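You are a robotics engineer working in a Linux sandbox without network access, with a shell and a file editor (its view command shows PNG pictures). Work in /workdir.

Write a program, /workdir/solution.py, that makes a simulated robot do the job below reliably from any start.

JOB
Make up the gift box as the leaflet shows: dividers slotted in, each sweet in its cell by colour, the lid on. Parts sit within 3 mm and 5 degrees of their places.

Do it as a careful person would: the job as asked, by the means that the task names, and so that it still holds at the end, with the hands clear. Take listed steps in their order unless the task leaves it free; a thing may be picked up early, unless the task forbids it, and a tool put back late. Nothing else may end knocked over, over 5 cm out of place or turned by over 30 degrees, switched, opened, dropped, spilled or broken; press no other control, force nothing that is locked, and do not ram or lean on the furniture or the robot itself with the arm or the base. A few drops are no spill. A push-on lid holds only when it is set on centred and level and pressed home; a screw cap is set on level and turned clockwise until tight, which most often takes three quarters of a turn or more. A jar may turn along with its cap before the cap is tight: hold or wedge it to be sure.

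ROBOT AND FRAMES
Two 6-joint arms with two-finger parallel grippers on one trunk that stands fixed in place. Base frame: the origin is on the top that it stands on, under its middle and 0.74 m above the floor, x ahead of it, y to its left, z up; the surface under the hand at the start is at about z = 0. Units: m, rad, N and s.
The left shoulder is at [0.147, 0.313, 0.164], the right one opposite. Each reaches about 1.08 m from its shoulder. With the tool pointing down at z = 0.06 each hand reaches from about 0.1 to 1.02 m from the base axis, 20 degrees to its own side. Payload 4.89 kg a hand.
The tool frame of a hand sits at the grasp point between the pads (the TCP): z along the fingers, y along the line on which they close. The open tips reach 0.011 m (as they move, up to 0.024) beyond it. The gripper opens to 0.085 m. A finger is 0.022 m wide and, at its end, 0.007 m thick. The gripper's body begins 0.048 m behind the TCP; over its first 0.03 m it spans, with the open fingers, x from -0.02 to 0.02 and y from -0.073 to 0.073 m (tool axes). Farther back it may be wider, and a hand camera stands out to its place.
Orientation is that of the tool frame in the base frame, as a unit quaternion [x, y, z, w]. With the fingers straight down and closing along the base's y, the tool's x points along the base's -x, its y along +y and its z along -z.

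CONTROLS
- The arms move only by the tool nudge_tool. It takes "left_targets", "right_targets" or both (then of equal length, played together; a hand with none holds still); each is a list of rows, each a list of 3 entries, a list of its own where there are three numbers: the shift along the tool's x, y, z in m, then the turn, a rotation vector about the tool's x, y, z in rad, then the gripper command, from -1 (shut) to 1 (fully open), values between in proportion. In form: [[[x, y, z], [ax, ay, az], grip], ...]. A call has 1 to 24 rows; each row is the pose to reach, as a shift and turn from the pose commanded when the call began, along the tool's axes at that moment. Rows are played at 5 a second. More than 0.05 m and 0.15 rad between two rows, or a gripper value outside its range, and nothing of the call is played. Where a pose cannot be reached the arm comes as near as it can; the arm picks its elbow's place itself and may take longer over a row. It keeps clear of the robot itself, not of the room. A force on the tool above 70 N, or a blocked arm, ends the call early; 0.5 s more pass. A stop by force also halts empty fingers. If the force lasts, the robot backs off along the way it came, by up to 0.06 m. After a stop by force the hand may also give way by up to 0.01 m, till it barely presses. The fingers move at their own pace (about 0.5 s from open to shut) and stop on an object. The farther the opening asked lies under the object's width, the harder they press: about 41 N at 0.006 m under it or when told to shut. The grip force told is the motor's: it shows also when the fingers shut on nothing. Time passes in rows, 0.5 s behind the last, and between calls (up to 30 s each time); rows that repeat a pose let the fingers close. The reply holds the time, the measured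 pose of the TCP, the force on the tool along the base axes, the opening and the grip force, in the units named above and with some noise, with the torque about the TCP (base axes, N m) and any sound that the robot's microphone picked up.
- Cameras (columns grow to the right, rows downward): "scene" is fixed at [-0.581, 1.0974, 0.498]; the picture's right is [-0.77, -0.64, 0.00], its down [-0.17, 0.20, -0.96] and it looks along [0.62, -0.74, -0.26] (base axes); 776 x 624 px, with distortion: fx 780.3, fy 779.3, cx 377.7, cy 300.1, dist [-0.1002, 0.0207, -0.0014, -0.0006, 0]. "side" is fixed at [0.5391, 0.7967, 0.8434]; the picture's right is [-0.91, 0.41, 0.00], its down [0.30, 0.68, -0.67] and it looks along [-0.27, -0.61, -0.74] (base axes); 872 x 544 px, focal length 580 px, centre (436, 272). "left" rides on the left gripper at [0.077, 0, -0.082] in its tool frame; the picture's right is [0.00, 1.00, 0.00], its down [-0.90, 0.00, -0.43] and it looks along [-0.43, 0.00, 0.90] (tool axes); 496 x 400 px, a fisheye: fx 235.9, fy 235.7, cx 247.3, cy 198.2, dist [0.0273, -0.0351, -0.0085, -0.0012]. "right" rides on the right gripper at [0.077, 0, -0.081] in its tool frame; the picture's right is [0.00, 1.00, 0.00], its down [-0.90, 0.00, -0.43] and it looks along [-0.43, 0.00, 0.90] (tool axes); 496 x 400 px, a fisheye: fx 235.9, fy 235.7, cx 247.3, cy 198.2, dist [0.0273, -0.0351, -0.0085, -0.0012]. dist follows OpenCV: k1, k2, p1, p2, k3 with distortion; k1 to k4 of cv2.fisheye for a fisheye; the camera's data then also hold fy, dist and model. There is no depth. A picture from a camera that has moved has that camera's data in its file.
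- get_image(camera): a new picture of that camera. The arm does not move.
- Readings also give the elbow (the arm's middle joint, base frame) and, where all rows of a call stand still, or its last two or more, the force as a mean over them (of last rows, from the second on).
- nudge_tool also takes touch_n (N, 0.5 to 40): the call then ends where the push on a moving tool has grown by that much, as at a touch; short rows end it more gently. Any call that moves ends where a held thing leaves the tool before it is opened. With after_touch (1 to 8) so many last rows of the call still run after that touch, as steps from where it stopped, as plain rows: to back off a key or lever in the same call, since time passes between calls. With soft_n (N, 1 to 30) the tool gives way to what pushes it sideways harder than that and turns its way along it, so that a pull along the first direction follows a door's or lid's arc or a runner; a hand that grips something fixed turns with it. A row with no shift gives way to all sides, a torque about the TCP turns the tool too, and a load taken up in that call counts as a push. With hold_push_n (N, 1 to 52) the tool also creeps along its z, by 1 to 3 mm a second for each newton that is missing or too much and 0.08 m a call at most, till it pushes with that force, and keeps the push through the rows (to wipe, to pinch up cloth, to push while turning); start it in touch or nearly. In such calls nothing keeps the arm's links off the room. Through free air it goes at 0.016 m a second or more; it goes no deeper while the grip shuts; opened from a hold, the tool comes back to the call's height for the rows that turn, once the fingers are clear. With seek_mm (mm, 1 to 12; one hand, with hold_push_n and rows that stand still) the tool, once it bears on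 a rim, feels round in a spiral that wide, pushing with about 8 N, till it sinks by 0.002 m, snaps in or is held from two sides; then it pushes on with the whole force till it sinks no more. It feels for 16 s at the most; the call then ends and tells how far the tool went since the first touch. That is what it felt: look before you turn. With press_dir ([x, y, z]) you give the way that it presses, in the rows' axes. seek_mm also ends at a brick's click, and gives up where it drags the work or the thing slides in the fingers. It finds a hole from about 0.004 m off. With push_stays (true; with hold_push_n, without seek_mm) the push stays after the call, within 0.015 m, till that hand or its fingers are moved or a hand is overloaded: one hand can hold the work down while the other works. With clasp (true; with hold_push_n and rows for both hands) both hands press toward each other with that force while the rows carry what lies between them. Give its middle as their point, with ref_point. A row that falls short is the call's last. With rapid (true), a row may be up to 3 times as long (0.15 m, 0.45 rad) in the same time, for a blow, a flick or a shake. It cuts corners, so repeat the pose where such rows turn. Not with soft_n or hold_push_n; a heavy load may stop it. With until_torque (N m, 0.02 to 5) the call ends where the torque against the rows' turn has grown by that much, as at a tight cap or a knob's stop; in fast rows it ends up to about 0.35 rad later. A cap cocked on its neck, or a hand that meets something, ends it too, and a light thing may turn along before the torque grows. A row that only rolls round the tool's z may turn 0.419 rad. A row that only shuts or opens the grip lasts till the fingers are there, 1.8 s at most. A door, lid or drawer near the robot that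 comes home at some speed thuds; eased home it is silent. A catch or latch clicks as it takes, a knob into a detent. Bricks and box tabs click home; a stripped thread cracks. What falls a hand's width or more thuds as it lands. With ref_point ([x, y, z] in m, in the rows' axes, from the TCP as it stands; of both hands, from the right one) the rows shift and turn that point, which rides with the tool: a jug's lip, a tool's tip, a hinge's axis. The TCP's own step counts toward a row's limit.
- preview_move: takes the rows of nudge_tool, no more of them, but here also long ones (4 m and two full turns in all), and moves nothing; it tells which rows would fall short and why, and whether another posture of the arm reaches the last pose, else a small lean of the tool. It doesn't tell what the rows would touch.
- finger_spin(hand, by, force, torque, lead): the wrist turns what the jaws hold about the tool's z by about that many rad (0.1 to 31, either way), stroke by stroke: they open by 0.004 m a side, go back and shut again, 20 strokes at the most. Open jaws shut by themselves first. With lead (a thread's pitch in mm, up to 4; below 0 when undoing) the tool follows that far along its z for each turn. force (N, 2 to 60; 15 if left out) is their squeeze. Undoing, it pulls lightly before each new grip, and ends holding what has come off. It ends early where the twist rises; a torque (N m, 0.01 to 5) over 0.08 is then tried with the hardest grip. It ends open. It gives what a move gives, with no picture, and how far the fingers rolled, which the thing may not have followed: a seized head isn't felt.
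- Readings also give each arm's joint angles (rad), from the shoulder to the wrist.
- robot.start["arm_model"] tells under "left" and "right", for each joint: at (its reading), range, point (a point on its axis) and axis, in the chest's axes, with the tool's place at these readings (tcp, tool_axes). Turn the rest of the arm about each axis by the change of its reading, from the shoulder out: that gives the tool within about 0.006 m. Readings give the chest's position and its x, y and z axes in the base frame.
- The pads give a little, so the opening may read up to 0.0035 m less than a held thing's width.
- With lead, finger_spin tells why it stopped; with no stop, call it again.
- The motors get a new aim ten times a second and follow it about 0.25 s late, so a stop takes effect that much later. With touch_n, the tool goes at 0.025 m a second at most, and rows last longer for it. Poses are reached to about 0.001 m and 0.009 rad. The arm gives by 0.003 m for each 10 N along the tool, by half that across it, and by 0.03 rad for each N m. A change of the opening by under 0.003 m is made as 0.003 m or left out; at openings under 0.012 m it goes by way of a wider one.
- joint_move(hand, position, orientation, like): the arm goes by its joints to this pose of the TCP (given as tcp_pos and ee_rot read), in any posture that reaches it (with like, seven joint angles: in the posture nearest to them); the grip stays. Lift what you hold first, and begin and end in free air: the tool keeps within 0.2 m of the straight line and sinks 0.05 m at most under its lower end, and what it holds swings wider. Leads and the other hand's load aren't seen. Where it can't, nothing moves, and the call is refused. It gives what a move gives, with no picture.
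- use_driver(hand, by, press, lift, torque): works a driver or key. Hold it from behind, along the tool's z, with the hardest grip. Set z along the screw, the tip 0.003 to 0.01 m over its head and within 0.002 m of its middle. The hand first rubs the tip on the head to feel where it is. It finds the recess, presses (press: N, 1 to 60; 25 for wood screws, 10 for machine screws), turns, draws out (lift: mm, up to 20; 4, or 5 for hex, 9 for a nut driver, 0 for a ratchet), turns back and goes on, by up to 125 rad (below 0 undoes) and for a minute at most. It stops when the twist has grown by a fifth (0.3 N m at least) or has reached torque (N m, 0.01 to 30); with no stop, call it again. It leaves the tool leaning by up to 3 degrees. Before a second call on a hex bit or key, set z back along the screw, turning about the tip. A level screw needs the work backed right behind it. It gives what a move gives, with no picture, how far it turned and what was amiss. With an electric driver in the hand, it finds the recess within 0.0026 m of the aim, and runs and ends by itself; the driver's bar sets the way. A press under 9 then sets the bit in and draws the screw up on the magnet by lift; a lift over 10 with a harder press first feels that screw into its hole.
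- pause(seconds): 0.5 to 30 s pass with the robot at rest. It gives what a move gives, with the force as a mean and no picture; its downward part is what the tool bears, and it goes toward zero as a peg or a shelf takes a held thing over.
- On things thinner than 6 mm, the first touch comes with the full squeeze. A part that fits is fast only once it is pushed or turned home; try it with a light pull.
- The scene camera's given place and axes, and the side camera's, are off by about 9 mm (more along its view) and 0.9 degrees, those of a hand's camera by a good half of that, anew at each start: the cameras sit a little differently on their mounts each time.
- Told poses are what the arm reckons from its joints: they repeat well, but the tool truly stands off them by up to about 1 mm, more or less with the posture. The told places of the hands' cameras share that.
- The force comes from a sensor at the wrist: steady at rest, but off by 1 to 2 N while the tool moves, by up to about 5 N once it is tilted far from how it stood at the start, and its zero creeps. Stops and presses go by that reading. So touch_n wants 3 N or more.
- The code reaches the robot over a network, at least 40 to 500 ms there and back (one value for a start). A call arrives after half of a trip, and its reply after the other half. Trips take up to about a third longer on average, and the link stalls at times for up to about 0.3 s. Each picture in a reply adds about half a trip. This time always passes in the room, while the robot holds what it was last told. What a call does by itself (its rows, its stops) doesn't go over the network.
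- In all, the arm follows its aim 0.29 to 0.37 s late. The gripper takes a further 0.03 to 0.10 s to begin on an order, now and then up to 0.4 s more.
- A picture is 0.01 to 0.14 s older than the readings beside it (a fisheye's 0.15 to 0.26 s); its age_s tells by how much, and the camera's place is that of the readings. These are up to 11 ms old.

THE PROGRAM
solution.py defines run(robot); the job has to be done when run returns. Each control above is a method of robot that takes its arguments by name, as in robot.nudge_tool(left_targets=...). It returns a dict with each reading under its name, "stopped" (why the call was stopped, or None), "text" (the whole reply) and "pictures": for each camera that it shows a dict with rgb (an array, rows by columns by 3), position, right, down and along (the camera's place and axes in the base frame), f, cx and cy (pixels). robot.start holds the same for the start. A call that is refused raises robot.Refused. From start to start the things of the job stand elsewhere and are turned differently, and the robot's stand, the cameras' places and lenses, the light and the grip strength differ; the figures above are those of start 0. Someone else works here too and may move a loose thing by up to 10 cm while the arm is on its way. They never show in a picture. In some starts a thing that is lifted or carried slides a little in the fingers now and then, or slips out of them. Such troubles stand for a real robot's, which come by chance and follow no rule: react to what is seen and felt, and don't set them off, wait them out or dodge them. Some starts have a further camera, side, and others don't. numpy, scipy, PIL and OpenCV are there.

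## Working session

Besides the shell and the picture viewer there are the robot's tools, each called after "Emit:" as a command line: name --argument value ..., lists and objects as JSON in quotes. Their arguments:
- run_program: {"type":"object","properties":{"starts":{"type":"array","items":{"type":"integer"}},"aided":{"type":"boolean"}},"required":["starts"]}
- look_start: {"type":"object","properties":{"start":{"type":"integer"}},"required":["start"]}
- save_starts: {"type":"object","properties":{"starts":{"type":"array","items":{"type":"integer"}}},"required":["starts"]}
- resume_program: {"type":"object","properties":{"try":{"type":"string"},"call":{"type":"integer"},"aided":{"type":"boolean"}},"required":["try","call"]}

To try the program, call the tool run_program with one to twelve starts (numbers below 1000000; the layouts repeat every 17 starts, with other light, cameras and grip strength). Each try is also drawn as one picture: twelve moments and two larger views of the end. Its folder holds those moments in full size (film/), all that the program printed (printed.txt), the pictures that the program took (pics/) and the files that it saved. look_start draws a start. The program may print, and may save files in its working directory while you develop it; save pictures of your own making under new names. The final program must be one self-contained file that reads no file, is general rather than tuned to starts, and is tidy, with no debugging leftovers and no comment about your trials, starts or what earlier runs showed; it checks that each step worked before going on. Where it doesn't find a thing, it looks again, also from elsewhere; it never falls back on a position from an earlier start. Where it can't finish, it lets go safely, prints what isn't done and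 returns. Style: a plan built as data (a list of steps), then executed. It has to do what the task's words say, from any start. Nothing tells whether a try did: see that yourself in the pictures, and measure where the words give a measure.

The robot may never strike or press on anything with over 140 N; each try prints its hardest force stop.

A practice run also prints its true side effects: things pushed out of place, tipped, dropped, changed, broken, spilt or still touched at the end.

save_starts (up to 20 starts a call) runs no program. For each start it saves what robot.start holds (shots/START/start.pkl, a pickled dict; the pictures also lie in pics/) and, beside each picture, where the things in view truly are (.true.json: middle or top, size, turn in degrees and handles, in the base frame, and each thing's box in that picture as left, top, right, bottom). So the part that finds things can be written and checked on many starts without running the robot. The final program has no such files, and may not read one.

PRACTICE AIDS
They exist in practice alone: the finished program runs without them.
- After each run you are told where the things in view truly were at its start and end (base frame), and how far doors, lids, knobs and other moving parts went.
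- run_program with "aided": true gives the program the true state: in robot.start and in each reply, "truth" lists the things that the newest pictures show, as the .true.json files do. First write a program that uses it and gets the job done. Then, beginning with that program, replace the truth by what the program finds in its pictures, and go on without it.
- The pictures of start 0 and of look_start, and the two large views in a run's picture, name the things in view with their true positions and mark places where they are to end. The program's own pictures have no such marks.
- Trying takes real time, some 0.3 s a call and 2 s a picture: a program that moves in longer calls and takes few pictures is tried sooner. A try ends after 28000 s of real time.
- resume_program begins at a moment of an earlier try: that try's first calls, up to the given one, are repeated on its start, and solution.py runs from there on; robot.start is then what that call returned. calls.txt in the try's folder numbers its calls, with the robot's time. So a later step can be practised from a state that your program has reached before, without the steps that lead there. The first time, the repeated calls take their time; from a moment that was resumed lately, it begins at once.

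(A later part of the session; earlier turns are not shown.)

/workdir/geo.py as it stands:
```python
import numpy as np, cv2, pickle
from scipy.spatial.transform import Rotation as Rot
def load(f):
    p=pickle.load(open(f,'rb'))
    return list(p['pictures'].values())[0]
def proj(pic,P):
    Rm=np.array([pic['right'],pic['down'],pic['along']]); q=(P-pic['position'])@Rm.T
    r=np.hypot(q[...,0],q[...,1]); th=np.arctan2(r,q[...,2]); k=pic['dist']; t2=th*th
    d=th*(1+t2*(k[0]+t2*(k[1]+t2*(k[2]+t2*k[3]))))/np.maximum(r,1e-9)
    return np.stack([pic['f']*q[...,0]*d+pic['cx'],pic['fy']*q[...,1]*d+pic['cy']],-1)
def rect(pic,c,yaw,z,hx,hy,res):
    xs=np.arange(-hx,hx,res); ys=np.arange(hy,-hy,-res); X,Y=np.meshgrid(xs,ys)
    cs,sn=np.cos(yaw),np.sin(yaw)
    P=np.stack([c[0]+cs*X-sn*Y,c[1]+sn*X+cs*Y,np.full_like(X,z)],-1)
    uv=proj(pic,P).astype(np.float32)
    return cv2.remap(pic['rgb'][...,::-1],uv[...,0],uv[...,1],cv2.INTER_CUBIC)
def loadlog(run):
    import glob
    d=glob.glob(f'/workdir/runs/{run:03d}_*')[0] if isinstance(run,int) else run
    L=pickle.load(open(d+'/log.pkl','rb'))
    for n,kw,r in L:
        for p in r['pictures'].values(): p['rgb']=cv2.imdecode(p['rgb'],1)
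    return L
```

```bash
cd /workdir; cat job.py; cat build.sh logwrap.py
```

```text
# ---------------------------------------------------------------- the job

LANE_X = 0.32
CARRY_HEIGHT = BOX_RIM + 0.012
HIGH = 0.33
SWEET_GRIP = 0.03
SWEET_OPEN, SWEET_HOLD, SWEET_FREE = 0.053, 0.038, 0.043
CELL_DIAGONAL = np.radians(38.7)
HANDLE_GRIP = 0.0355


def spot(x, y, z, yaw=0.0, lean=0.0):
    return Pose(np.array([x, y, z]), yaw, lean)


BOX_SPOTS = [spot(0.38, -0.03, 0.28, 0, -0.2), spot(0.36, 0.08, 0.25, -0.5, -0.3), spot(0.36, -0.14, 0.25, 0.5, -0.3)]
RACK_SPOTS = [spot(0.29, -0.25, 0.26, 0, -0.3), spot(0.38, -0.33, 0.26, 0, -0.3), spot(0.3, -0.2, 0.18, -0.8, -0.1),
              spot(0.38, -0.42, 0.18, 0.3, -0.5)]
LID_SPOTS = [spot(0.5, -0.38, 0.28), spot(0.42, -0.3, 0.22, -0.5), spot(0.45, -0.48, 0.22, 0.5)]
TRAY_SPOTS = [spot(0.36, 0.3, 0.22, 0, -0.3)] + [spot(x, y, 0.1, 0, -0.1) for x, y in (
    (0.33, 0.3), (0.33, 0.18), (0.41, 0.24), (0.41, 0.36), (0.34, 0.43), (0.42, 0.48), (0.25, 0.2))]


def swing(way, size, turned=0.0):
    """Steps to and fro, ending where they began."""
    return [(*(t * size * way), t * turned) for t in (0.33, 0.67, 1, 0.5, 0, -0.33, -0.67, -1, -0.5, 0, 0, 0)]


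def circle(size):
    return [(*(size * heading(a)), 0) for a in np.arange(13) * np.pi / 6] + [(0, 0, 0, 0)] * 3


class Job:
    def __init__(self, robot):
        self.left, self.right = Hand(robot, "left"), Hand(robot, "right")
        self.box = None
        self.dividers = []
        self.sweets = []
        self.vacated = []

    # ------------------------------------------------------------ moving about

    def park(self, hand):
        height = max(hand.pose.pos[2], 0.15)
        side = spot(0.38, hand.sign * 0.55, 0.3)
        hand.go(hand.pose.at_height(height), side)

    def clear_hands(self):
        for hand in (self.right, self.left):
            self.park(hand)

    def raise_hands(self):
        for hand in (self.right, self.left):
            hand.go(hand.pose.at_height(HIGH))
            hand.go(spot(0.38, hand.sign * 0.55, HIGH))

    def travel(self, hand, pose):
        """Goes to the pose, over everything on the table."""
        height = max(pose.pos[2], 0.1)
        hand.go(hand.pose.at_height(max(hand.pose.pos[2], 0.1)), pose.at_height(height), pose)

    def search(self, hand, spots, what, find):
        for pose in spots:
            if hand.can_go(hand.pose.at_height(max(hand.pose.pos[2], 0.1)), pose):
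                self.travel(hand, pose)
                found = find(hand.look())
                if found:
                    return found
        raise Trouble(f"{what} was not found")

    def sink(self, hand, floor, careful, wiggles, push=3.5):
        """Lowers the tool till it meets something at about the height `floor`. Stopped higher up,
        it plays the wiggles in turn. It goes by millimetres near the heights in `careful`."""
        hand.lower(0)
        free, wiggles = hand.force[2], list(wiggles)
        while hand.pose.pos[2] > floor - 0.006:
            height = hand.pose.pos[2]
            pushing = hand.force[2] - free
            note('sink', hand.pose.pos * 1000, pushing, hand.torque)
            if pushing < push:
                near = any(-0.003 < height - z < 0.006 for z in (*careful, floor)) or height < floor
                hand.lower(0.001 if near or pushing > 1.5 else 0.0035)
            elif height < floor + 0.002:
                return
            elif wiggles:
                note('wiggle', len(wiggles))
                hand.nudge(wiggles.pop(0))
            else:
                raise Trouble(f"it sticks {1000 * (height - floor):.0f} mm above its place")
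        raise Trouble("it met nothing where it should sit")

    # ------------------------------------------------------------ the box

    def locate_box(self, hand):
        fit = self.search(hand, BOX_SPOTS, "the box", lambda view: find_box(view, (0.33, -0.03), 0.25))
        box = Frame.flat(*fit.frame.pos[:2], fit.frame.yaw)
        self.box = box.facing(self.box.yaw if self.box else 0)

    def track_box(self, view):
        """Measures the box anew. False if it is no longer where it was."""
        fit = fit_outline([view], BOX_TOP, self.box)
        note('track', fit.support, fit.count, self.box.to_local(fit.frame.pos) * 1000, wrap(fit.frame.yaw - self.box.yaw))
        if fit.support < 0.6 or fit.count < 40:
            return False
        self.box = fit.frame
        return True

    def in_box(self, point, margin=0.0):
        return bool(np.all(np.abs(self.box.to_local(point)[:2]) < BOX_HALF + margin))

    def calibrate(self, side):
        """Measures how the hand's camera sits, by looking at the empty box from several sides."""
        hand = getattr(self, side)
        hand.camera.mount = hand.camera.told
        self.locate_box(hand)
        yaw = hand.easy_yaw(self.box.pos, self.box.yaw, np.pi / 2)
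        views = []
        for quarters, height, lean in ((0, 0.09, 0), (-1, 0.09, 0), (0, 0.2, -0.4), (1, 0.12, -0.3)):
            hand.go(Pose(self.box.pos + height * UP, yaw + quarters * np.pi / 2, lean))
            views.append(hand.look())
        fit = fit_outline(views, EMPTY_BOX, self.box, reaches=(12, 8, 4, 2.5, 2, 1.5), calibrate=True)
        note('calib', fit.support, hand.camera.mount.pos)
        if fit.support < 0.8:
            raise Trouble("the pictures of the box do not agree")
        hand.camera.calibrated, self.box = True, fit.frame

    def bring(self, hand, held, place, via=None):
        """Carries a part to just above `place`, a frame in the box. `held` is the part in the tool's frame."""
        def above(height):
            part = self.box @ place
            frame = replace(part, pos=np.array([*part.pos[:2], height])) @ held.inverse()
            pose = Pose.of(frame, 0)
            return replace(pose, yaw=hand.easy_yaw(pose.pos, pose.yaw, 2 * np.pi))
        return above

    # ------------------------------------------------------------ dividers

    def spot_dividers(self, view):
        for kind in DIVIDER:
            for score, frame in find_dividers(view, kind, (0.23, -0.28), 0.25):
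                if not self.in_box(frame.pos, 0.01):
                    self.dividers.append((score, kind, frame))
        self.dividers.sort(key=lambda entry: -entry[0])

    def next_divider(self, kind):
        def known(least):
            return [frame for score, its_kind, frame in self.dividers if its_kind == kind and score > least]

        looks = 0

        def find(view):
            nonlocal looks
            looks += 1
            self.spot_dividers(view)
            return looks > 1 and known(0)

        frame = (known(0) or self.search(self.right, RACK_SPOTS, f"a {kind} divider", find))[0]
        self.dividers = [entry for entry in self.dividers if not alike(entry[2], frame, 0.1)]
        return frame

    def divider_grip(self, kind, divider):
        """A way to take the divider that the arm can reach: the tool in the divider's frame, and the way there."""
        hand = self.right
        ways = [(0, 0), (-0.26, 0), (0.26, 0), (-0.26, 0.008), (-0.5, 0.004)]
        if kind == "long":
            ways += [(-0.26, 0.03), (-0.5, 0.03), (-0.65, 0.035), (-0.78, 0.035)]
        easy = hand.easy_yaw(divider.pos, divider.yaw)
        other = easy - np.pi * np.sign(easy - hand.neutral_yaw(divider.pos))
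        for lean, along in ways:
            for yaw in (easy, other, 2 * easy - other):
                part = divider.facing(yaw)
                grip = spot(along, 0, 0.0075 + 0.0245 * np.cos(lean) + 0.004 * abs(lean), 0, lean).frame
                pose = Pose.of(part @ grip, yaw)
                hover = pose.shifted((CARRY_HEIGHT - RACK_FLOOR) * UP)
                lane = replace(hover, pos=np.array([LANE_X, max(hover.pos[1], -0.25), hover.pos[2]]))
                inward = 0.004 * (hand.base - pose.pos) / np.linalg.norm(hand.base - pose.pos)
                route = [hand.pose.at_height(max(hand.pose.pos[2], 0.1)), lane, hover]
                if abs(yaw - hand.neutral_yaw(divider.pos)) < 3.3 and hand.can_go(*route, pose.shifted(inward), hover.shifted(inward)):
                    note('grip', lean, along, yaw)
                    return part, grip, route
        raise Trouble(f"the {kind} divider is out of reach")

    def take_divider(self, kind):
        hand = self.right
        part, grip, route = self.divider_grip(kind, self.next_divider(kind))
        hand.asked_opening = 0.024
        hand.go(*route)
        for height in (0.03, 0.0):
            fit = fit_outline([hand.look()], DIVIDER[kind], part, (0.003, 0.01, 0, 0, 0, 0.05), (4, 3, 2, 1.5))
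            note('divider', fit.support, fit.count, part.to_local(fit.frame.pos) * 1000, wrap(fit.frame.yaw - part.yaw))
            if fit.support < 0.5:
                self.dividers = []
                raise Trouble(f"the {kind} divider is not where it was seen")
            part = fit.frame
            pose = Pose.of(part @ grip, hand.pose.yaw)
            if height:
                hand.settle(pose.shifted(height * UP))
        hand.go(pose, stride=0.005, touch_n=6)
        hand.set_opening(0)
        if not 0.002 < hand.opening < 0.006:
            raise Trouble(f"the fingers missed the {kind} divider")
        held = hand.tool.inverse() @ part
        hand.go(route[2], stride=0.01)
        held = self.measure_held(hand.look(), DIVIDER[kind], held, (0.003, 0.002, 0, 0, 0, 0.02))
        hand.go(route[1])
        return held

    def measure_held(self, view, outline, held, freedom):
        fit = fit_outline([view], outline, view.tool @ held, freedom, (4, 3, 2, 1.5))
        new = view.tool.inverse() @ fit.frame
        step = held.inverse() @ new
        note('held', fit.support, fit.count, step.pos * 1000, turn_vector(step.rot))
        return new

    def over(self, hand, place, held, height):
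        """The pose that holds a part level over `place`, a frame in the box, with its foot at that height."""
        part = self.box @ replace(place, pos=np.array([*place.pos[:2], height]))
        pose = Pose.of(part @ held.inverse(), 0)
        return replace(pose, yaw=hand.easy_yaw(pose.pos, pose.yaw, 2 * np.pi))

    def best_place(self, hand, places, held, cost):
        """Of several ways to set a part down in the box, the best one that the arm can reach."""
        for place in sorted(places, key=lambda place: cost(self.over(hand, place, held, 0))):
            if hand.can_go(self.over(hand, place, held, CARRY_HEIGHT), self.over(hand, place, held, BOX_FLOOR)):
                return place
        raise Trouble("its place in the box is out of reach")

    def slot_divider(self, kind, side):
        hand = self.right
        held = self.take_divider(kind)
        x, y, yaw = (0, side * GROOVE[1], 0) if kind == "long" else (side * GROOVE[0], 0, np.pi / 2)
        place = self.best_place(hand, [Frame.flat(x, y, yaw + k * np.pi) for k in (0, 1)], held, lambda pose: (
            abs(pose.yaw - hand.neutral_yaw(pose.pos)) - 6 * pose.lean * np.cos(pose.yaw)))
        hand.go(self.over(hand, place, held, CARRY_HEIGHT))
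        for height in (BOX_RIM + 0.005, BOX_RIM + 0.003):
            view = hand.look()
            if not self.track_box(view):
                raise Trouble("the box has been moved")
            held = self.measure_held(view, DIVIDER[kind], held, (0.003, 0.002, 0, 0, 0, 0.02))
            hand.settle(self.over(hand, place, held, height))
        heights = [self.over(hand, place, held, z).pos[2] for z in (BOX_FLOOR, BOX_RIM, BOX_FLOOR + DIVIDER_HEIGHT)]
        along, across = heading(hand.pose.yaw), heading(hand.pose.yaw + np.pi / 2)
        wiggles = [swing(across, 0.0015), swing(along, 0.0015), swing(across, 0.0025), circle(0.002),
                   swing(along, 0.003), swing(across, 0, 0.02), circle(0.003)]
        self.sink(hand, heights[0], heights[1:2 + (kind == "short")], wiggles)
        note('home', (hand.pose.pos[2] - heights[0]) * 1000)
        hand.set_opening(0.016)
        hand.go(hand.pose.shifted(0.06 * UP), stride=0.015)
        self.track_box(hand.look())

    # ------------------------------------------------------------ sweets

    def spot_sweets(self, view, centre=(0.33, 0.3), radius=0.28):
        """Brings the list of loose sweets up to date, and gives those that this picture shows."""
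        seen = [sweet for sweet in find_sweets(view, centre, radius, TRAY_FLOOR + SWEET_HEIGHT)
                if not self.in_box(sweet.top, 0.02)]
        self.sweets = seen + [old for old in self.sweets if all(apart(old.top, new.top) > 0.03 for new in seen)]
        return seen

    def next_sweet(self, colour):
        def known():
            return [sweet for sweet in self.sweets if sweet.colour == colour]

        def find(view):
            self.spot_sweets(view)
            return known()

        sweets = known() or self.search(self.left, TRAY_SPOTS, f"a {colour} sweet", find)
        sweet = max(sweets, key=lambda sweet: min(sweet.contrast, 0.6) + apart(sweet.top, self.left.base))
        self.sweets.remove(sweet)
        return sweet

    def finger_room(self, top, yaw):
        """How far the open fingers, closing across that heading, would be from the other sweets."""
        frame = Frame.flat(*top[:2], yaw)
        gaps = [np.abs(frame.to_local(other.top)[:2]) - [0.011, SWEET_OPEN / 2 + 0.012]
                for other in self.sweets if apart(other.top, top) > 0.02]
        return min([np.linalg.norm(np.maximum(gap, 0)) - SWEET_WIDTH / 2 for gap in gaps] + [0.01])

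    def sweet_route(self, top, leans):
        hand = self.left
        outward = np.arctan2(*(top - hand.base)[1::-1])
        for lean in leans:
            middle = outward if lean else hand.neutral_yaw(top)
            turns = np.radians([0, 20, -20, 40, -40] + ([] if lean else [60, -60, 80, -80]))
            for yaw in sorted(middle + turns, key=lambda yaw: -round(self.finger_room(top, yaw) / 0.004))[:3]:
                pose = self.sweet_pose(top, yaw, lean)
                hover = pose.shifted((CARRY_HEIGHT - TRAY_FLOOR) * UP)
                route = [hand.pose.at_height(max(hand.pose.pos[2], 0.09)), hover]
                if hand.can_go(*route, pose.shifted(-0.004 * heading(outward)), hover.shifted(-0.004 * heading(outward))):
                    return route
        return None

    @staticmethod
    def sweet_pose(top, yaw, lean):
        """The tool's pose with the pads on the widest part of the sweet."""
        waist = top - (SWEET_HEIGHT - 0.0135) * UP
        fingers = Pose(waist, yaw, lean).frame.rot[:, 2]
        return Pose(waist - (SWEET_GRIP - 0.0135) * fingers, yaw, lean)

    def see_sweet(self, view, top, radius):
        found = find_sweets(view, top, radius, top[2])
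        return min(found, key=lambda sweet: apart(sweet.top, top), default=None)

    def take_sweet(self, sweet):
        hand = self.left
        route = self.sweet_route(sweet.top, (0, -0.3, -0.5, -0.7))
        if not route:
            raise Trouble(f"the {sweet.colour} sweet is out of reach")
        hand.asked_opening = SWEET_OPEN
        hand.go(*route)
        yaw, lean = route[-1].yaw, route[-1].lean
        for height in (0.03, 0.0):
            seen = self.spot_sweets(hand.look(), sweet.top, 0.12)
            same = [new for new in seen if new.colour == sweet.colour and apart(new.top, sweet.top) < 0.012]
            if not same:
                raise Trouble(f"the {sweet.colour} sweet is not where it was seen")
            note('sweet', sweet.colour, lean, (same[0].top - sweet.top) * 1000, same[0].contrast, len(seen))
            sweet = same[0]
            self.sweets.remove(sweet)
            if height:
                hand.settle(self.sweet_pose(sweet.top, yaw, lean).shifted(height * UP), 0.0012)
        hand.go(self.sweet_pose(sweet.top, yaw, lean), stride=0.004, touch_n=4)
        hand.set_opening(SWEET_HOLD)
        note('hold', hand.opening, hand.squeeze)
        if hand.squeeze < 0.8:
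            raise Trouble(f"the fingers missed the {sweet.colour} sweet")
        held = hand.tool.to_local(sweet.top)
        self.vacated.append(sweet.top)
        hand.go(hand.pose.shifted((CARRY_HEIGHT - TRAY_FLOOR) * UP), stride=0.01)
        return held

    def set_down(self, floor):
        """Lowers the held sweet till the tool is at that height or it stands."""
        hand = self.left
        hand.lower(0)
        free = hand.force[2]
        while hand.pose.pos[2] > floor and hand.force[2] - free < 1.5:
            hand.lower(np.clip((hand.pose.pos[2] - floor) / 3, 0.001, 0.004))
            note('down', hand.pose.pos * 1000, hand.force[2] - free, hand.opening, hand.squeeze)

    def let_go(self):
        hand = self.left
        hand.set_opening(SWEET_FREE)
        hand.nudge([(0, 0, z, 0) for z in np.linspace(0.005, 0.05, 10)] + [(0, 0, 0.05, 0)])

    def place_sweet(self, colour, column, row):
        hand = self.left
        held = self.take_sweet(self.next_sweet(colour))
        if abs(hand.pose.lean) > 0.1:
            free = [top for top in self.vacated if all(apart(top, other.top) > 0.06 for other in self.sweets)]
            top = max(free, key=lambda top: apart(top, hand.base))
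            pose = self.sweet_pose(top, hand.pose.yaw, hand.pose.lean)
            hand.go(pose.at_height(hand.pose.pos[2]), pose.shifted(0.012 * UP))
            self.set_down(pose.pos[2] - 0.001)
            self.let_go()
            held = self.take_sweet(Sweet(colour, top, 1.0))
        cell = np.array([column * CELL[0], row * CELL[1], 0])
        places = [Frame.flat(*cell[:2], np.pi / 2 + side * CELL_DIAGONAL + k * np.pi) for side in (1, -1) for k in (0, 1)]

        def foot(top):
            level = spot(0, 0, 0).frame
            return Frame(top - SWEET_HEIGHT * level.rot.T @ UP, level.rot.T)

        place = self.best_place(hand, places, foot(held), lambda pose: (
            abs(pose.yaw - hand.neutral_yaw(pose.pos)) - 15 * heading(pose.yaw) @ (pose.pos - self.box.pos)))
        hand.go(self.over(hand, place, foot(held), CARRY_HEIGHT))
        view = hand.look()
        if not self.track_box(view):
            raise Trouble("the box has been moved")
        seen = self.see_sweet(view, view.tool.to_world(held), 0.02)
        note('in hand', seen and (view.tool.to_local(seen.top) - held) * 1000, hand.opening, hand.squeeze)
        if hand.squeeze < 0.8 and not seen:
            raise Trouble("the sweet has slipped out")
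        hand.settle(self.over(hand, place, foot(held), 0.036), 0.001)
        hand.go(self.over(hand, place, foot(held), 0.019), stride=0.003, touch_n=3)
        self.set_down(self.over(hand, place, foot(held), BOX_FLOOR - 0.001).pos[2])
        view = hand.look()
        top = self.box.to_world(cell + (BOX_FLOOR + SWEET_HEIGHT) * UP)
        seen = self.see_sweet(view, top, 0.02)
        note('standing', seen and (self.box.to_local(seen.top) - cell) * 1000, hand.pose.pos[2])
        self.let_go()
        view = hand.look()
        self.track_box(view)
        top = self.box.to_world(cell + (BOX_FLOOR + SWEET_HEIGHT) * UP)
        seen = self.see_sweet(view, top, 0.02)
        note('placed', seen and (seen.colour, (self.box.to_local(seen.top) - cell) * 1000))

    # ------------------------------------------------------------ the lid

    def put_lid_on(self):
        hand = self.right
        yaw = hand.easy_yaw(self.box.pos, self.box.yaw)
        self.travel(hand, Pose(self.box.pos + 0.11 * UP, yaw))
        view = hand.look()
        self.track_box(view)
        lid = self.search(hand, LID_SPOTS, "the lid", lambda view: find_lid(view, (0.5, -0.35), 0.25)).frame
        yaw = hand.easy_yaw(lid.pos, lid.yaw)
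        lid = lid.facing(yaw)
        hand.asked_opening = 0.035
        self.travel(hand, Pose(lid.pos + 0.11 * UP, yaw))
        for height in (0.03, 0.0):
            fit = fit_outline([hand.look()], LID, lid)
            note('lid', fit.support, fit.count, lid.to_local(fit.frame.pos) * 1000, wrap(fit.frame.yaw - lid.yaw))
            if fit.support < 0.5:
                raise Trouble("the lid is not where it was seen")
            lid = fit.frame
            pose = Pose.of(lid @ spot(0, 0, HANDLE_GRIP).frame, yaw)
            if height:
                hand.settle(pose.shifted(height * UP))
        hand.go(pose, stride=0.005, touch_n=6)
        hand.set_opening(0)
        if not 0.011 < hand.opening < 0.017:
            raise Trouble("the fingers missed the lid's handle")
        held = hand.tool.inverse() @ lid
        hand.go(hand.pose.shifted(CARRY_HEIGHT * UP), stride=0.01)
        freedom = (0.003, 0.002, 0.002, 0.01, 0.03, 0.02)
        held = self.measure_held(hand.look(), LID, held, freedom)
        hand.go(replace(hand.pose, pos=np.array([LANE_X + 0.03, hand.pose.pos[1], hand.pose.pos[2]])))
        place = self.best_place(hand, [Frame.flat(0, 0, k * np.pi) for k in (0, 1)], held,
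                                lambda pose: abs(pose.yaw - hand.neutral_yaw(pose.pos)))
        hover = self.over(hand, place, held, CARRY_HEIGHT)
        hand.go(replace(hover, pos=np.array([LANE_X, hover.pos[1] - 0.1, hover.pos[2]])))
        keep = self.box
        self.track_box(hand.look()); self.box = keep
        hand.go(self.over(hand, place, held, BOX_RIM + 0.03))
        self.track_box(hand.look()); self.box = keep
        hand.go(self.over(hand, place, held, BOX_RIM + 0.008))
        held = self.measure_held(hand.look(), LID, held, freedom)
        hand.settle(self.over(hand, place, held, BOX_RIM + 0.003))
        home = self.over(hand, place, held, BOX_RIM - PLUG_DEPTH).pos[2]
        still = np.zeros(3)
        wiggles = [circle(0.001), swing(still, 0, 0.012), circle(0.002), swing(still, 0, 0.025), circle(0.003)]
        self.sink(hand, home, [home + PLUG_DEPTH], wiggles, 5.0)
        for _ in range(5):
            hand.lower(0.001)
            note('press', (hand.pose.pos[2] - home) * 1000, hand.force, hand.torque)
        hand.lower(-0.005)
        hand.set_opening(0.035)
        hand.go(hand.pose.shifted(0.06 * UP), stride=0.015)
        fit = fit_outline([hand.look()], LID, self.box @ Frame.flat(0, 0, 0, BOX_RIM - PLUG_DEPTH), freedom)
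        note('lid on', fit.support, self.box.to_local(fit.frame.pos) * 1000, turn_vector(self.box.rot.T @ fit.frame.rot))


LEAFLET = [["pink", "green", "purple"],
           ["white", "yellow", "white"],
           ["purple", "green", "pink"]]

PLAN = [("raise the hands", Job.raise_hands, ()),
        ("look at the box with the left hand", Job.calibrate, ("left",)),
        ("clear the hands", Job.clear_hands, ()),
        ("look at the box with the right hand", Job.calibrate, ("right",)),
        *[(f"slot in a {kind} divider", Job.slot_divider, (kind, side)) for kind in ("long", "short") for side in (1, -1)],
        ("clear the hands", Job.clear_hands, ()),
        *[(f"put the {colour} sweet in row {row + 1}, cell {column + 1}", Job.place_sweet, (colour, column - 1, 1 - row))
          for row, colours in enumerate(LEAFLET) for column, colour in enumerate(colours)],
        ("clear the hands", Job.clear_hands, ()),
        ("put the lid on", Job.put_lid_on, ()),
        ("clear the hands", Job.clear_hands, ())]


def run(robot):
    job = Job(robot)
    for name, action, arguments in PLAN:
        for attempt in range(3):
            try:
                note('STEP', name)
                action(job, *arguments)
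                break
            except Trouble as trouble:
                print(f"{name}: {trouble}"); note('TROUBLE', str(trouble))
                for hand in (job.left, job.right):
                    if hand.pose.pos[2] < 0.2:
                        hand.look()
                        if hand.squeeze > 0.8 and hand.opening > 0.002:
                            return
                        hand.go(hand.pose.at_height(0.16), stride=0.01); hand.look()
        else:
            return
#!/bin/bash
# build.sh MAIN : library + MAIN + logging
cd /workdir; cat src/[a-m]_*.py > lib.py; cat lib.py $1 logwrap.py > solution.py; python3 -m py_compile solution.py

# ---- development logging ----
import pickle as _pk, traceback as _tb
class _Log:
    def __init__(s, robot):
        s._r = robot; s.log = []; s.Refused = robot.Refused; s.n = 0
        s.start = robot.start; s._add('start', {}, robot.start)
    def _add(s, name, kw, r):
        q = {k: v for k, v in r.items() if k != 'pictures'}
        q['pictures'] = {c: dict(p, rgb=cv2.imencode('.png', p['rgb'])[1]) for c, p in r.get('pictures', {}).items() if c in ('left', 'right') or name != 'start'}
        s.log.append((name, kw, q))
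    def __getattr__(s, name):
        f = getattr(s._r, name)
        def g(**kw):
            s.n += 1
            try: r = f(**kw)
            except s.Refused as e:
                print('REFUSED', name, e); raise
            s._add(name, kw, r)
            return r
        return g
_NOTES = []
def note(*a):
    def f(x):
        if isinstance(x, np.ndarray): return np.array2string(x, precision=3 if np.abs(x).max() < 0.5 else 1, suppress_small=True, separator=',').replace(' ', '')
        if isinstance(x, (float, np.floating)): return f'{x:.3f}'
        if isinstance(x, tuple): return ' '.join(map(f, x))
        return str(x)
    _NOTES.append(f'{len(LOG.log) - 1} ' + f(a))
_run = run
def run(robot):
    global LOG
    LOG = _Log(robot)
    try: _run(LOG)
    finally: _pk.dump(LOG.log, open('log.pkl', 'wb')); open('notes.txt', 'w').write('\n'.join(_NOTES) + '\n')
```

```bash
cd /workdir; cat held.py calls.py pics.py dev.py resume.py; ls runs runs/*014* | head -60
```

```text
import sys
from dev import *
np.set_printoptions(precision=1,suppress=True,linewidth=200)
def held(run,verbose=True):
    L=loadlog(run); last=None
    for i,(n,kw,r) in enumerate(L):
        if 'left_tcp_pos' in r: last=r
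        if n!='get_image' or not r.get('truth'): continue
        side=kw['camera']; T=toolof(last,side)
        t=min(r['truth'],key=lambda t:np.linalg.norm(np.array(t['centre'])-T.pos+0.015*UP))
        p=T.to_local(t['centre'])*1000
        if last[side+'_grip_force']>1 and np.linalg.norm(p)<60: print(i,t['name'][:12],p,'tilt',t['tilt'],'yaw',round(np.degrees(wrap(np.radians(t['yaw'])-T.yaw,np.pi))),'z',t['foot_top_z'],last[side+'_width'],last[side+'_grip_force'])
if __name__=='__main__': held(sys.argv[1])
import sys
from dev import *
np.set_printoptions(precision=1,suppress=True,linewidth=200)
L=loadlog(sys.argv[1]); side=sys.argv[4]; p=[np.array(r[side+"_tcp_pos"])*1000 for n,kw,r in L[:int(sys.argv[2])+1] if side+"_tcp_pos" in r][-1]
for i in range(int(sys.argv[2]),int(sys.argv[3])+1):
    n,kw,r=L[i]
    if n=='get_image': 
        if r.get('truth'):
            t=min(r['truth'],key=lambda t:np.linalg.norm(np.array(t['centre'])-p/1000+0.02*UP)); print(i,'img',t['name'][:12],t['centre'],t['yaw'],t['tilt'],t['foot_top_z'])
        continue
    if n=='preview_move': print(i,'preview',r['text'][:150]); continue
    p=np.array(r[side+'_tcp_pos'])*1000; P=Pose.of(toolof(r,side),0); rows=kw.get(side+'_targets',[])
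    print(i,n[:5],len(rows),'g%.4f'%((rows[-1][2]+1)*0.0425) if rows else '',p,'yaw %.2f lean %.2f'%(P.yaw,P.lean),r[side+'_wrist_force'],r[side+'_width'],r[side+'_grip_force'],(r['stopped'] or '')[:60],r.get('sound',''),[k for k in r if 'sound' in k or 'hear' in k])
import sys
from geo import *; from mont import mont
def pics(run):
    L=loadlog(run); return [(i,list(r['pictures'].values())[0]['rgb'][...,::-1].copy()) for i,(n,kw,r) in enumerate(L) if n=='get_image']
if __name__=='__main__':
    run=int(sys.argv[1]) if sys.argv[1].isdigit() else sys.argv[1]
    P=pics(run); print([i for i,_ in P])
    sel=eval('P['+sys.argv[2]+']') if ':' in sys.argv[2] else [p for p in P if p[0] in eval('['+sys.argv[2]+']')]
    mont([p[1] for p in sel],int(sys.argv[3]) if len(sys.argv)>3 else 4,sys.argv[5] if len(sys.argv)>5 else 'v/a.png',float(sys.argv[4]) if len(sys.argv)>4 else 1,[p[0] for p in sel])
from lib import *
from geo import loadlog
from mont import mont
import pickle, json, glob
def toolof(r,side): return Frame(np.array(r[side+'_tcp_pos']),Rotation.from_quat(r[side+'_ee_rot']).as_matrix())
def views(run,cams=None):
    """{index: View}; cameras are built from the first picture of each side"""
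    L=loadlog(run); cams={} if cams is None else cams; out={}; last=None
    for i,(n,kw,r) in enumerate(L):
        if 'left_tcp_pos' in r: last=r
        for side,p in r['pictures'].items():
            if side not in ('left','right'): continue
            if side not in cams: cams[side]=Camera(p,toolof(last,side))
            v=View(p,cams[side],last[side+'_tcp_pos'],last[side+'_width']); v.side=side; v.truth=r.get('truth'); v.raw=p['rgb']; v.opening=last[side+'_width']
            if n=='get_image': out[i]=v
    return out,cams,L
def top(v,frame,hx,hy,cell,img=None):
    x,y=np.meshgrid(np.arange(-hx,hx,cell),np.arange(hy,-hy,-cell))
    uv=v.project(frame.to_world(np.stack([x,y,0*x],-1))).astype(np.float32)
    return cv2.remap(v.raw[...,::-1].copy() if img is None else img,uv[...,0],uv[...,1],cv2.INTER_CUBIC)
def draw(v,outline=None,frame=None,s=2,im=None,col=(0,255,0),gamma=0.8):
    if im is None: im=cv2.resize((255*(v.raw[...,::-1]/255.)**gamma).astype(np.uint8),None,fx=s,fy=s,interpolation=cv2.INTER_CUBIC)
    if outline is not None:
        for p in v.project(frame.to_world(outline.points if hasattr(outline,'points') else outline)):
            cv2.circle(im,(int((p[0]+.5)*s),int((p[1]+.5)*s)),1,col,-1)
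    return im
def shot(s,side):
    S=pickle.load(open(f'shots/{s}/start.pkl','rb')); p=S['pictures'][side]
    v=View(p,Camera(p,toolof(S,side)),S[side+'_tcp_pos'],S[side+'_width']); v.raw=p['rgb']
    T=[]
    for fn in glob.glob(f'shots/{s}/pics/*.true.json'):
        J=json.load(open(fn)); J=J if isinstance(J,list) else J.get('things',J)
        for t in J:
            if not any(u['name']==t['name'] and u['centre']==t['centre'] for u in T): T.append(t)
    v.truth=T
    return v
def err(frame,T,name):
    c=[t for t in T if t['name'].startswith(name)]
    if not c: return None
    t=min(c,key=lambda t:np.hypot(*(np.array(t['centre'][:2])-frame.pos[:2])))
    F=Frame.flat(*t['centre'][:2],np.radians(t['yaw']))
    return (F.to_local(frame.pos)[:2]*1000).round(1).tolist(),round(float(np.degrees(wrap(frame.yaw-F.yaw,np.pi))),1)
_cal={}
def survey(s):
    V,cams,L=views(f'runs/012_start{s}'); k=sorted(V); W=[V[i] for i in k]
    b=[t for t in W[3].truth if 'wooden' in t['name']][0]; box=Frame.flat(*b['centre'][:2],np.radians(b['yaw']))
    moved=s in (2,4,8,9,14)
    f=fit_outline(W[2:7] if moved else W[1:5],EMPTY_BOX,box,reaches=(12,8,4,2.5,2,1.5),calibrate=True)
    g=fit_outline(W[8:12],EMPTY_BOX,box,reaches=(12,8,4,2.5,2,1.5),calibrate=True)
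    for c in cams.values(): c.calibrated=True
    for v in W: v.clear=v._clear_pixels(v.opening)
    return W
STARTS=[1, 2, 3, 4, 7, 8, 9, 10, 11, 12, 14, 15]
def jobviews(run):
    """views of a job run, calibrated from its own calibration pictures"""
    V,cams,L=views(run); notes=open(run+'/notes.txt').read().splitlines()
    for line in notes:
        w=line.split()
        if len(w)>2 and w[1]=='calib' and float(w[2])>0.8:
            k=[i for i in sorted(V) if i<=int(w[0])][-4:]; W=[V[i] for i in k]
            f=find_box(W[2],(0.33,-0.03),0.25)
            if W[0].truth:
                b=[t for t in W[2].truth if 'wooden' in t['name']][0]; box=Frame.flat(*b['centre'][:2],np.radians(b['yaw']))
            else: box=Frame.flat(*f.frame.pos[:2],f.frame.yaw)
            fit_outline(W,EMPTY_BOX,box,reaches=(12,8,4,2.5,2,1.5),calibrate=True); W[0].camera.calibrated=True
    for v in V.values(): v.clear=v._clear_pixels(v.opening)
    return V,L

def resume(robot):
    if 'arm_model' in robot.start and 'left' in robot.start.get('pictures',{}) and 'right' in robot.start['pictures']: return
    s = dict(robot.pause(seconds=0.5)); s['pictures'] = {}
    for c in ('left','right'): s['pictures'].update(robot.get_image(camera=c)['pictures'])
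    s['arm_model'] = {'left': {'point': [[0.06,0.42,0]]}, 'right': {'point': [[0.06,-0.42,0]]}}
    robot.start = s
runs:
002_start0
003_start4
004_start4
005_start0
005_start11
006_start0
007_start0
008_start0
009_start0
010_start0
011_start0
012_start1
012_start10
012_start11
012_start12
012_start14
012_start15
012_start2
012_start3
012_start4
012_start7
012_start8
012_start9
013_start0
014_start0
014_start1
014_start10
014_start11
014_start12
014_start15
014_start2
014_start3
014_start4
014_start7
014_start8
014_start9

runs/014_start0:
calls.txt
film
film.png
log.pkl
notes.txt
pics
printed.txt
solution.py

runs/014_start1:
calls.txt
film
film.png
log.pkl
notes.txt
pics
printed.txt
solution.py

runs/014_start10:
calls.txt
```

```bash
cd /workdir; cat geo.py mont.py; nproc; free -g
```

```text
import numpy as np, cv2, pickle
from scipy.spatial.transform import Rotation as Rot
def load(f):
    p=pickle.load(open(f,'rb'))
    return list(p['pictures'].values())[0]
def proj(pic,P):
    Rm=np.array([pic['right'],pic['down'],pic['along']]); q=(P-pic['position'])@Rm.T
    r=np.hypot(q[...,0],q[...,1]); th=np.arctan2(r,q[...,2]); k=pic['dist']; t2=th*th
    d=th*(1+t2*(k[0]+t2*(k[1]+t2*(k[2]+t2*k[3]))))/np.maximum(r,1e-9)
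    return np.stack([pic['f']*q[...,0]*d+pic['cx'],pic['fy']*q[...,1]*d+pic['cy']],-1)
def rect(pic,c,yaw,z,hx,hy,res):
    xs=np.arange(-hx,hx,res); ys=np.arange(hy,-hy,-res); X,Y=np.meshgrid(xs,ys)
    cs,sn=np.cos(yaw),np.sin(yaw)
    P=np.stack([c[0]+cs*X-sn*Y,c[1]+sn*X+cs*Y,np.full_like(X,z)],-1)
    uv=proj(pic,P).astype(np.float32)
    return cv2.remap(pic['rgb'][...,::-1],uv[...,0],uv[...,1],cv2.INTER_CUBIC)
def loadlog(run):
    import glob
    d=glob.glob(f'/workdir/runs/{run:03d}_*')[0] if isinstance(run,int) else run
    L=pickle.load(open(d+'/log.pkl','rb'))
    for n,kw,r in L:
        for p in r['pictures'].values(): p['rgb']=cv2.imdecode(p['rgb'],1)
    return L
import sys,cv2,numpy as np
def mont(files,cols,out,scale=1.0,labels=None):
    ims=[cv2.imread(f) if isinstance(f,str) else f for f in files]
    h=max(i.shape[0] for i in ims); w=max(i.shape[1] for i in ims)
    rows=(len(ims)+cols-1)//cols
    M=np.zeros((rows*h,cols*w,3),np.uint8)
    for k,i in enumerate(ims):
        r,c=divmod(k,cols); M[r*h:r*h+i.shape[0],c*w:c*w+i.shape[1]]=i
        if labels: cv2.putText(M,str(labels[k]),(c*w+3,r*h+18),0,0.6,(0,255,0),2)
    if scale!=1: M=cv2.resize(M,None,fx=scale,fy=scale,interpolation=cv2.INTER_AREA if scale<1 else cv2.INTER_CUBIC)
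    cv2.imwrite(out,M)
if __name__=='__main__':
    mont(sys.argv[4:],int(sys.argv[1]),sys.argv[3],float(sys.argv[2]),[f.split('/')[-1] for f in sys.argv[4:]])
2
               total        used        free      shared  buff/cache   available
Mem:               3           0           3           0           0           3
Swap:              0           0           0
```

View /workdir/runs/014_start0/film.png

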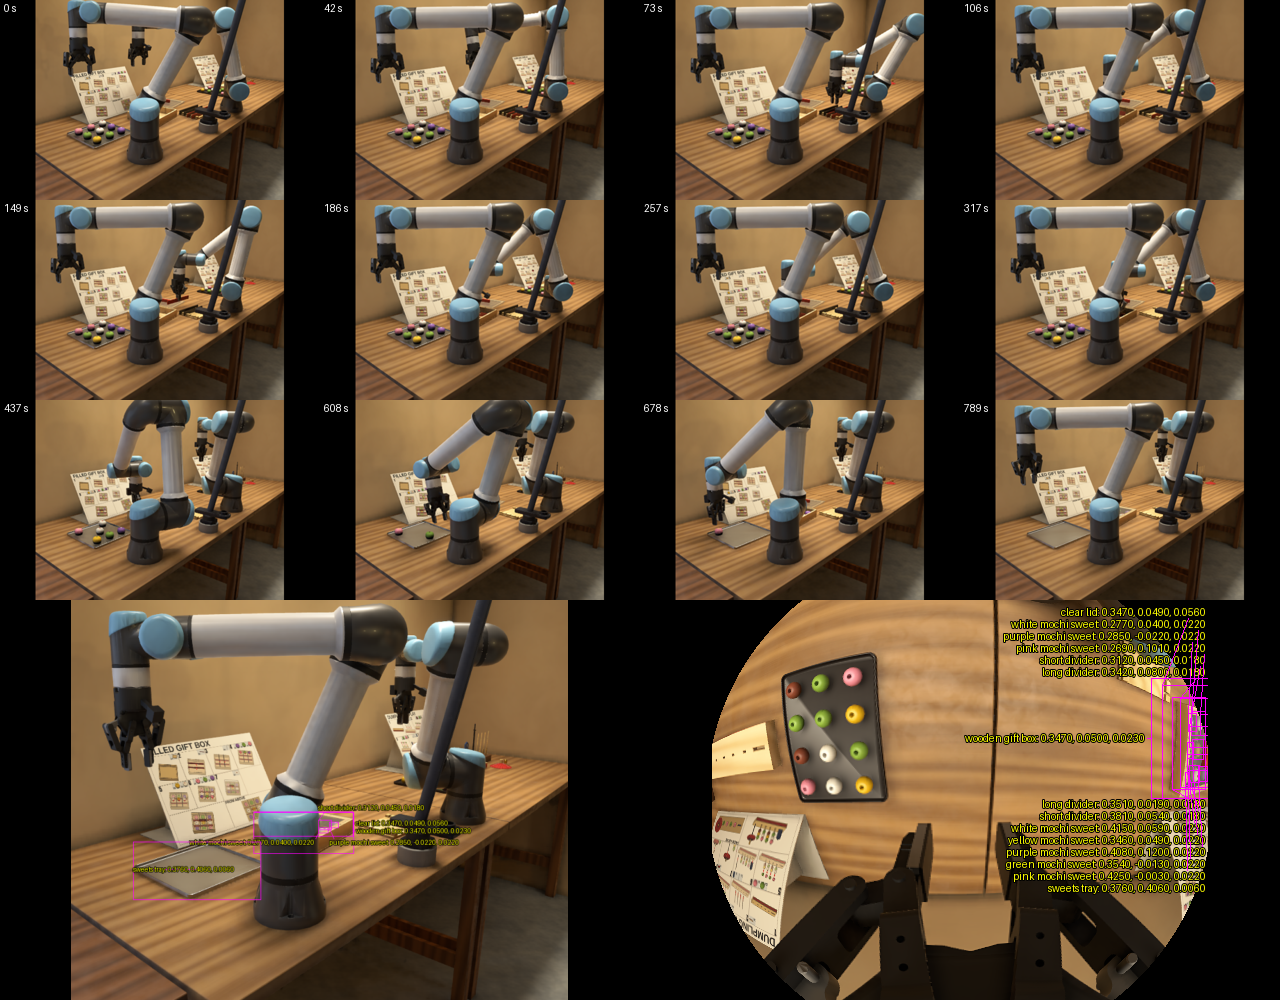

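```bash
cd /workdir; for s in 1 8; do echo == $s; head -60 runs/014_start$s/notes.txt | cut -c1-150; cat runs/014_start$s/printed.txt | head; done
```

```text
== 1
0 STEP raise the hands
4 STEP look at the box with the left hand
15 calib 0.948 [0.083,0.004,-0.073]
15 STEP clear the hands
17 STEP look at the box with the right hand
28 calib 0.940 [0.071,0.006,-0.081]
28 STEP slot in a long divider
37 grip -0.260 0 0.940
39 divider 0.754 92 [0.6,0.8,0.] -0.003
42 divider 0.664 81 [0.269,0.191,0.] -0.001
46 held 0.532 33 [-0.339,0.226,-0.] [-0.,-0.,0.011]
50 track 0.940 235 [0.169,-0.304,0.] 0.000
50 held 0.746 44 [0.6,-0.,0.] [-0.,0.,0.002]
55 track 0.908 226 [-0.176,0.035,0.] 0.000
55 held 0.879 51 [-0.264,0.008,0.] [0.,0.,0.001]
57 sink [363.9,44.7,81.9] 0.000 [0.09,0.16,0.03]
58 sink [364.2,44.6,81.] 0.080 [0.05,0.23,0.02]
59 sink [364.1,44.7,79.5] 0.540 [-0.03,0.26,0.01]
60 sink [364.1,44.7,78.6] 0.900 [0.03,0.25,0.02]
61 sink [363.9,44.6,77.3] 0.840 [0.1,0.22,0.03]
62 sink [364.,44.7,76.7] 1.790 [0.16,0.15,0.09]
63 sink [363.9,44.8,76.2] 2.960 [0.14,0.03,0.09]
64 sink [364.1,44.8,74.1] 0.970 [0.21,0.16,0.12]
65 sink [363.9,44.9,70.8] -0.010 [0.07,0.13,0.05]
66 sink [363.9,44.8,67.] 0.230 [0.,0.11,0.06]
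67 sink [364.,44.7,63.9] 0.410 [0.19,0.19,0.08]
68 sink [364.,45.,59.7] 1.130 [0.22,0.19,0.09]
69 sink [364.1,44.8,56.5] 0.420 [0.22,0.11,0.08]
70 sink [363.9,44.7,53.2] 0.180 [0.22,0.24,0.08]
71 sink [364.,44.8,49.4] 0.350 [0.17,0.14,0.07]
72 sink [364.1,44.8,46.3] 0.440 [0.14,0.35,0.07]
73 sink [363.9,44.8,42.1] 0.700 [0.16,0.19,0.07]
74 sink [364.,44.8,42.1] 0.830 [0.16,0.16,0.08]
75 sink [364.,44.6,40.3] 0.800 [0.12,0.24,0.06]
76 sink [364.1,44.8,39.] 0.340 [0.16,0.23,0.07]
77 sink [364.1,44.8,38.2] 0.540 [0.21,0.27,0.07]
78 sink [364.1,44.9,38.2] 2.790 [0.15,0.2,0.05]
79 sink [364.1,44.9,38.2] 5.250 [0.13,0.27,0.06]
79 home -0.300
82 track 0.964 240 [0.139,-0.09,0.] -0.004
82 STEP slot in a long divider
85 grip -0.260 0 0.940
88 divider 0.770 94 [1.9,1.,0.] -0.002
90 divider 0.697 85 [0.5,0.2,0.] 0.000
94 held 0.705 43 [-4.8,0.3,0.] [0.,0.,0.002]
98 track 0.952 236 [-0.5,-0.,0.] -0.001
98 held 0.729 43 [-2.2,0.,0.] [0.,-0.,0.001]
100 track 0.952 238 [-0.026,0.18,0.] 0.001
100 held 0.737 42 [1.1,0.1,0.] [-0.,0.,0.001]
102 sink [353.9,-16.3,81.] 0.000 [0.18,0.31,0.05]
103 sink [353.8,-16.4,80.1] -0.070 [0.13,0.25,0.04]
104 sink [353.8,-16.4,79.] -0.070 [0.23,0.38,0.07]
105 sink [353.9,-16.5,78.2] 0.070 [0.17,0.24,0.06]
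106 sink [354.,-16.5,77.7] 1.590 [0.19,0.34,0.06]
107 sink [353.7,-16.4,77.2] 2.450 [0.19,0.47,0.07]
108 sink [353.5,-16.4,76.2] 2.680 [0.28,0.48,0.1]
109 sink [353.7,-16.3,75.] 3.250 [0.3,0.5,0.1]
110 sink [353.6,-16.2,73.9] 3.220 [0.2,0.5,0.1]
111 sink [353.5,-16.3,72.7] 3.020 [0.19,0.49,0.07]
112 sink [353.1,-16.1,71.3] 3.200 [0.05,0.47,0.04]
slot in a long divider: it sticks 13 mm above its place
== 8
0 STEP raise the hands
4 STEP look at the box with the left hand
15 calib 0.967 [0.074,-0.003,-0.066]
15 STEP clear the hands
17 STEP look at the box with the right hand
28 calib 0.920 [0.075,0.007,-0.079]
28 STEP slot in a long divider
35 grip 0 0 -1.500
37 divider 0.623 76 [0.6,0.,0.] -0.002
39 divider 0.615 75 [-0.183,0.002,0.] 0.002
43 held 0.377 20 [0.273,-0.338,0.] [0.,-0.,-0.009]
48 track 0.958 251 [0.492,0.039,0.] 0.001
48 held 0.528 28 [0.1,0.7,0.] [0.,0.,0.005]
51 track 0.950 247 [-0.126,-0.078,0.] -0.002
51 held 0.491 26 [0.013,0.062,-0.] [0.,-0.,0.001]
53 sink [388.3,-64.5,81.] 0.000 [0.14,-0.05,0.01]
54 sink [388.1,-64.4,79.8] 0.070 [0.1,-0.04,0.01]
55 sink [388.,-64.2,78.8] 0.160 [0.08,-0.07,0.01]
56 sink [388.1,-64.2,77.9] 0.340 [0.07,-0.08,0.01]
57 sink [388.2,-64.3,76.6] 0.250 [0.09,-0.04,0.]
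58 sink [388.2,-64.3,76.6] 0.170 [0.09,-0.05,0.01]
59 sink [388.3,-64.4,75.1] -0.190 [0.08,-0.04,-0.04]
60 sink [388.,-64.3,71.2] -0.600 [0.02,-0.01,-0.01]
61 sink [388.1,-64.3,68.4] -0.860 [-0.02,-0.05,-0.01]
62 sink [388.2,-64.2,64.8] -0.560 [0.06,-0.03,0.]
63 sink [388.,-64.4,61.] -0.760 [0.07,-0.06,0.01]
64 sink [388.2,-64.4,57.9] -0.500 [0.06,-0.12,0.01]
65 sink [388.4,-64.4,53.9] -0.660 [0.04,-0.01,0.02]
66 sink [388.2,-64.2,50.7] -0.860 [0.08,0.01,0.01]
67 sink [388.3,-64.3,47.] -0.850 [0.09,-0.04,0.01]
68 sink [388.1,-64.4,43.9] -0.500 [0.02,-0.07,0.02]
69 sink [388.3,-64.3,42.7] -0.360 [0.02,-0.08,0.02]
70 sink [388.2,-63.9,41.7] -0.550 [0.06,-0.06,0.]
71 sink [388.2,-64.2,40.6] -0.540 [0.09,-0.09,0.]
72 sink [388.3,-64.2,39.5] -0.590 [0.06,-0.06,0.]
73 sink [388.2,-64.1,38.7] -0.380 [0.01,-0.05,0.01]
74 sink [388.4,-64.1,37.7] 0.460 [0.09,-0.07,0.]
75 sink [388.5,-64.1,37.7] 2.500 [0.06,-0.09,0.]
76 sink [388.5,-64.,37.7] 5.130 [0.05,-0.07,0.]
76 home -0.400
79 track 0.981 258 [-0.159,0.024,0.] 0.003
79 STEP slot in a long divider
83 grip -0.260 0 1.642
85 divider 0.631 77 [0.6,-0.4,0.] -0.001
87 divider 0.683 82 [0.7,-0.,0.] 0.003
91 held 0.846 44 [0.05,0.193,-0.] [-0.,0.,0.005]
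95 track 0.964 239 [-0.184,0.318,0.] 0.001
95 held 0.593 32 [-6.9,0.,0.] [-0.,0.,0.002]
97 track 0.968 244 [-0.416,-0.492,0.] 0.001
97 held 0.554 31 [-2.1,0.,-0.] [-0.,0.,0.003]
101 sink [325.2,-57.4,80.7] 0.000 [0.17,0.04,0.02]
102 sink [325.1,-57.6,79.8] 0.010 [0.14,0.01,0.03]
103 sink [325.2,-57.5,78.8] -0.110 [0.14,0.05,0.01]
104 sink [325.1,-57.6,78.2] 0.000 [0.14,0.02,0.02]
105 sink [325.1,-57.5,77.7] 1.210 [0.29,0.02,0.02]
106 sink [324.9,-57.1,76.8] 1.870 [0.35,0.05,0.01]
107 sink [325.1,-57.,75.4] 2.280 [0.31,0.03,0.02]
108 sink [325.5,-56.8,74.6] 2.150 [0.31,0.02,0.06]
109 sink [325.,-57.5,73.1] 2.180 [0.36,0.01,0.]
110 sink [325.2,-57.7,72.4] 2.310 [0.31,0.01,0.]
slot in a long divider: it sticks 18 mm above its place
```

```bash
cd /workdir; python3 pics.py runs/014_start1 "88,90,94,98" 2 1.4 v/a.png >/dev/null; python3 pics.py runs/014_start8 "85,87,91,95" 2 1.4 v/b.png > /dev/null
```

```text
(no output)
```

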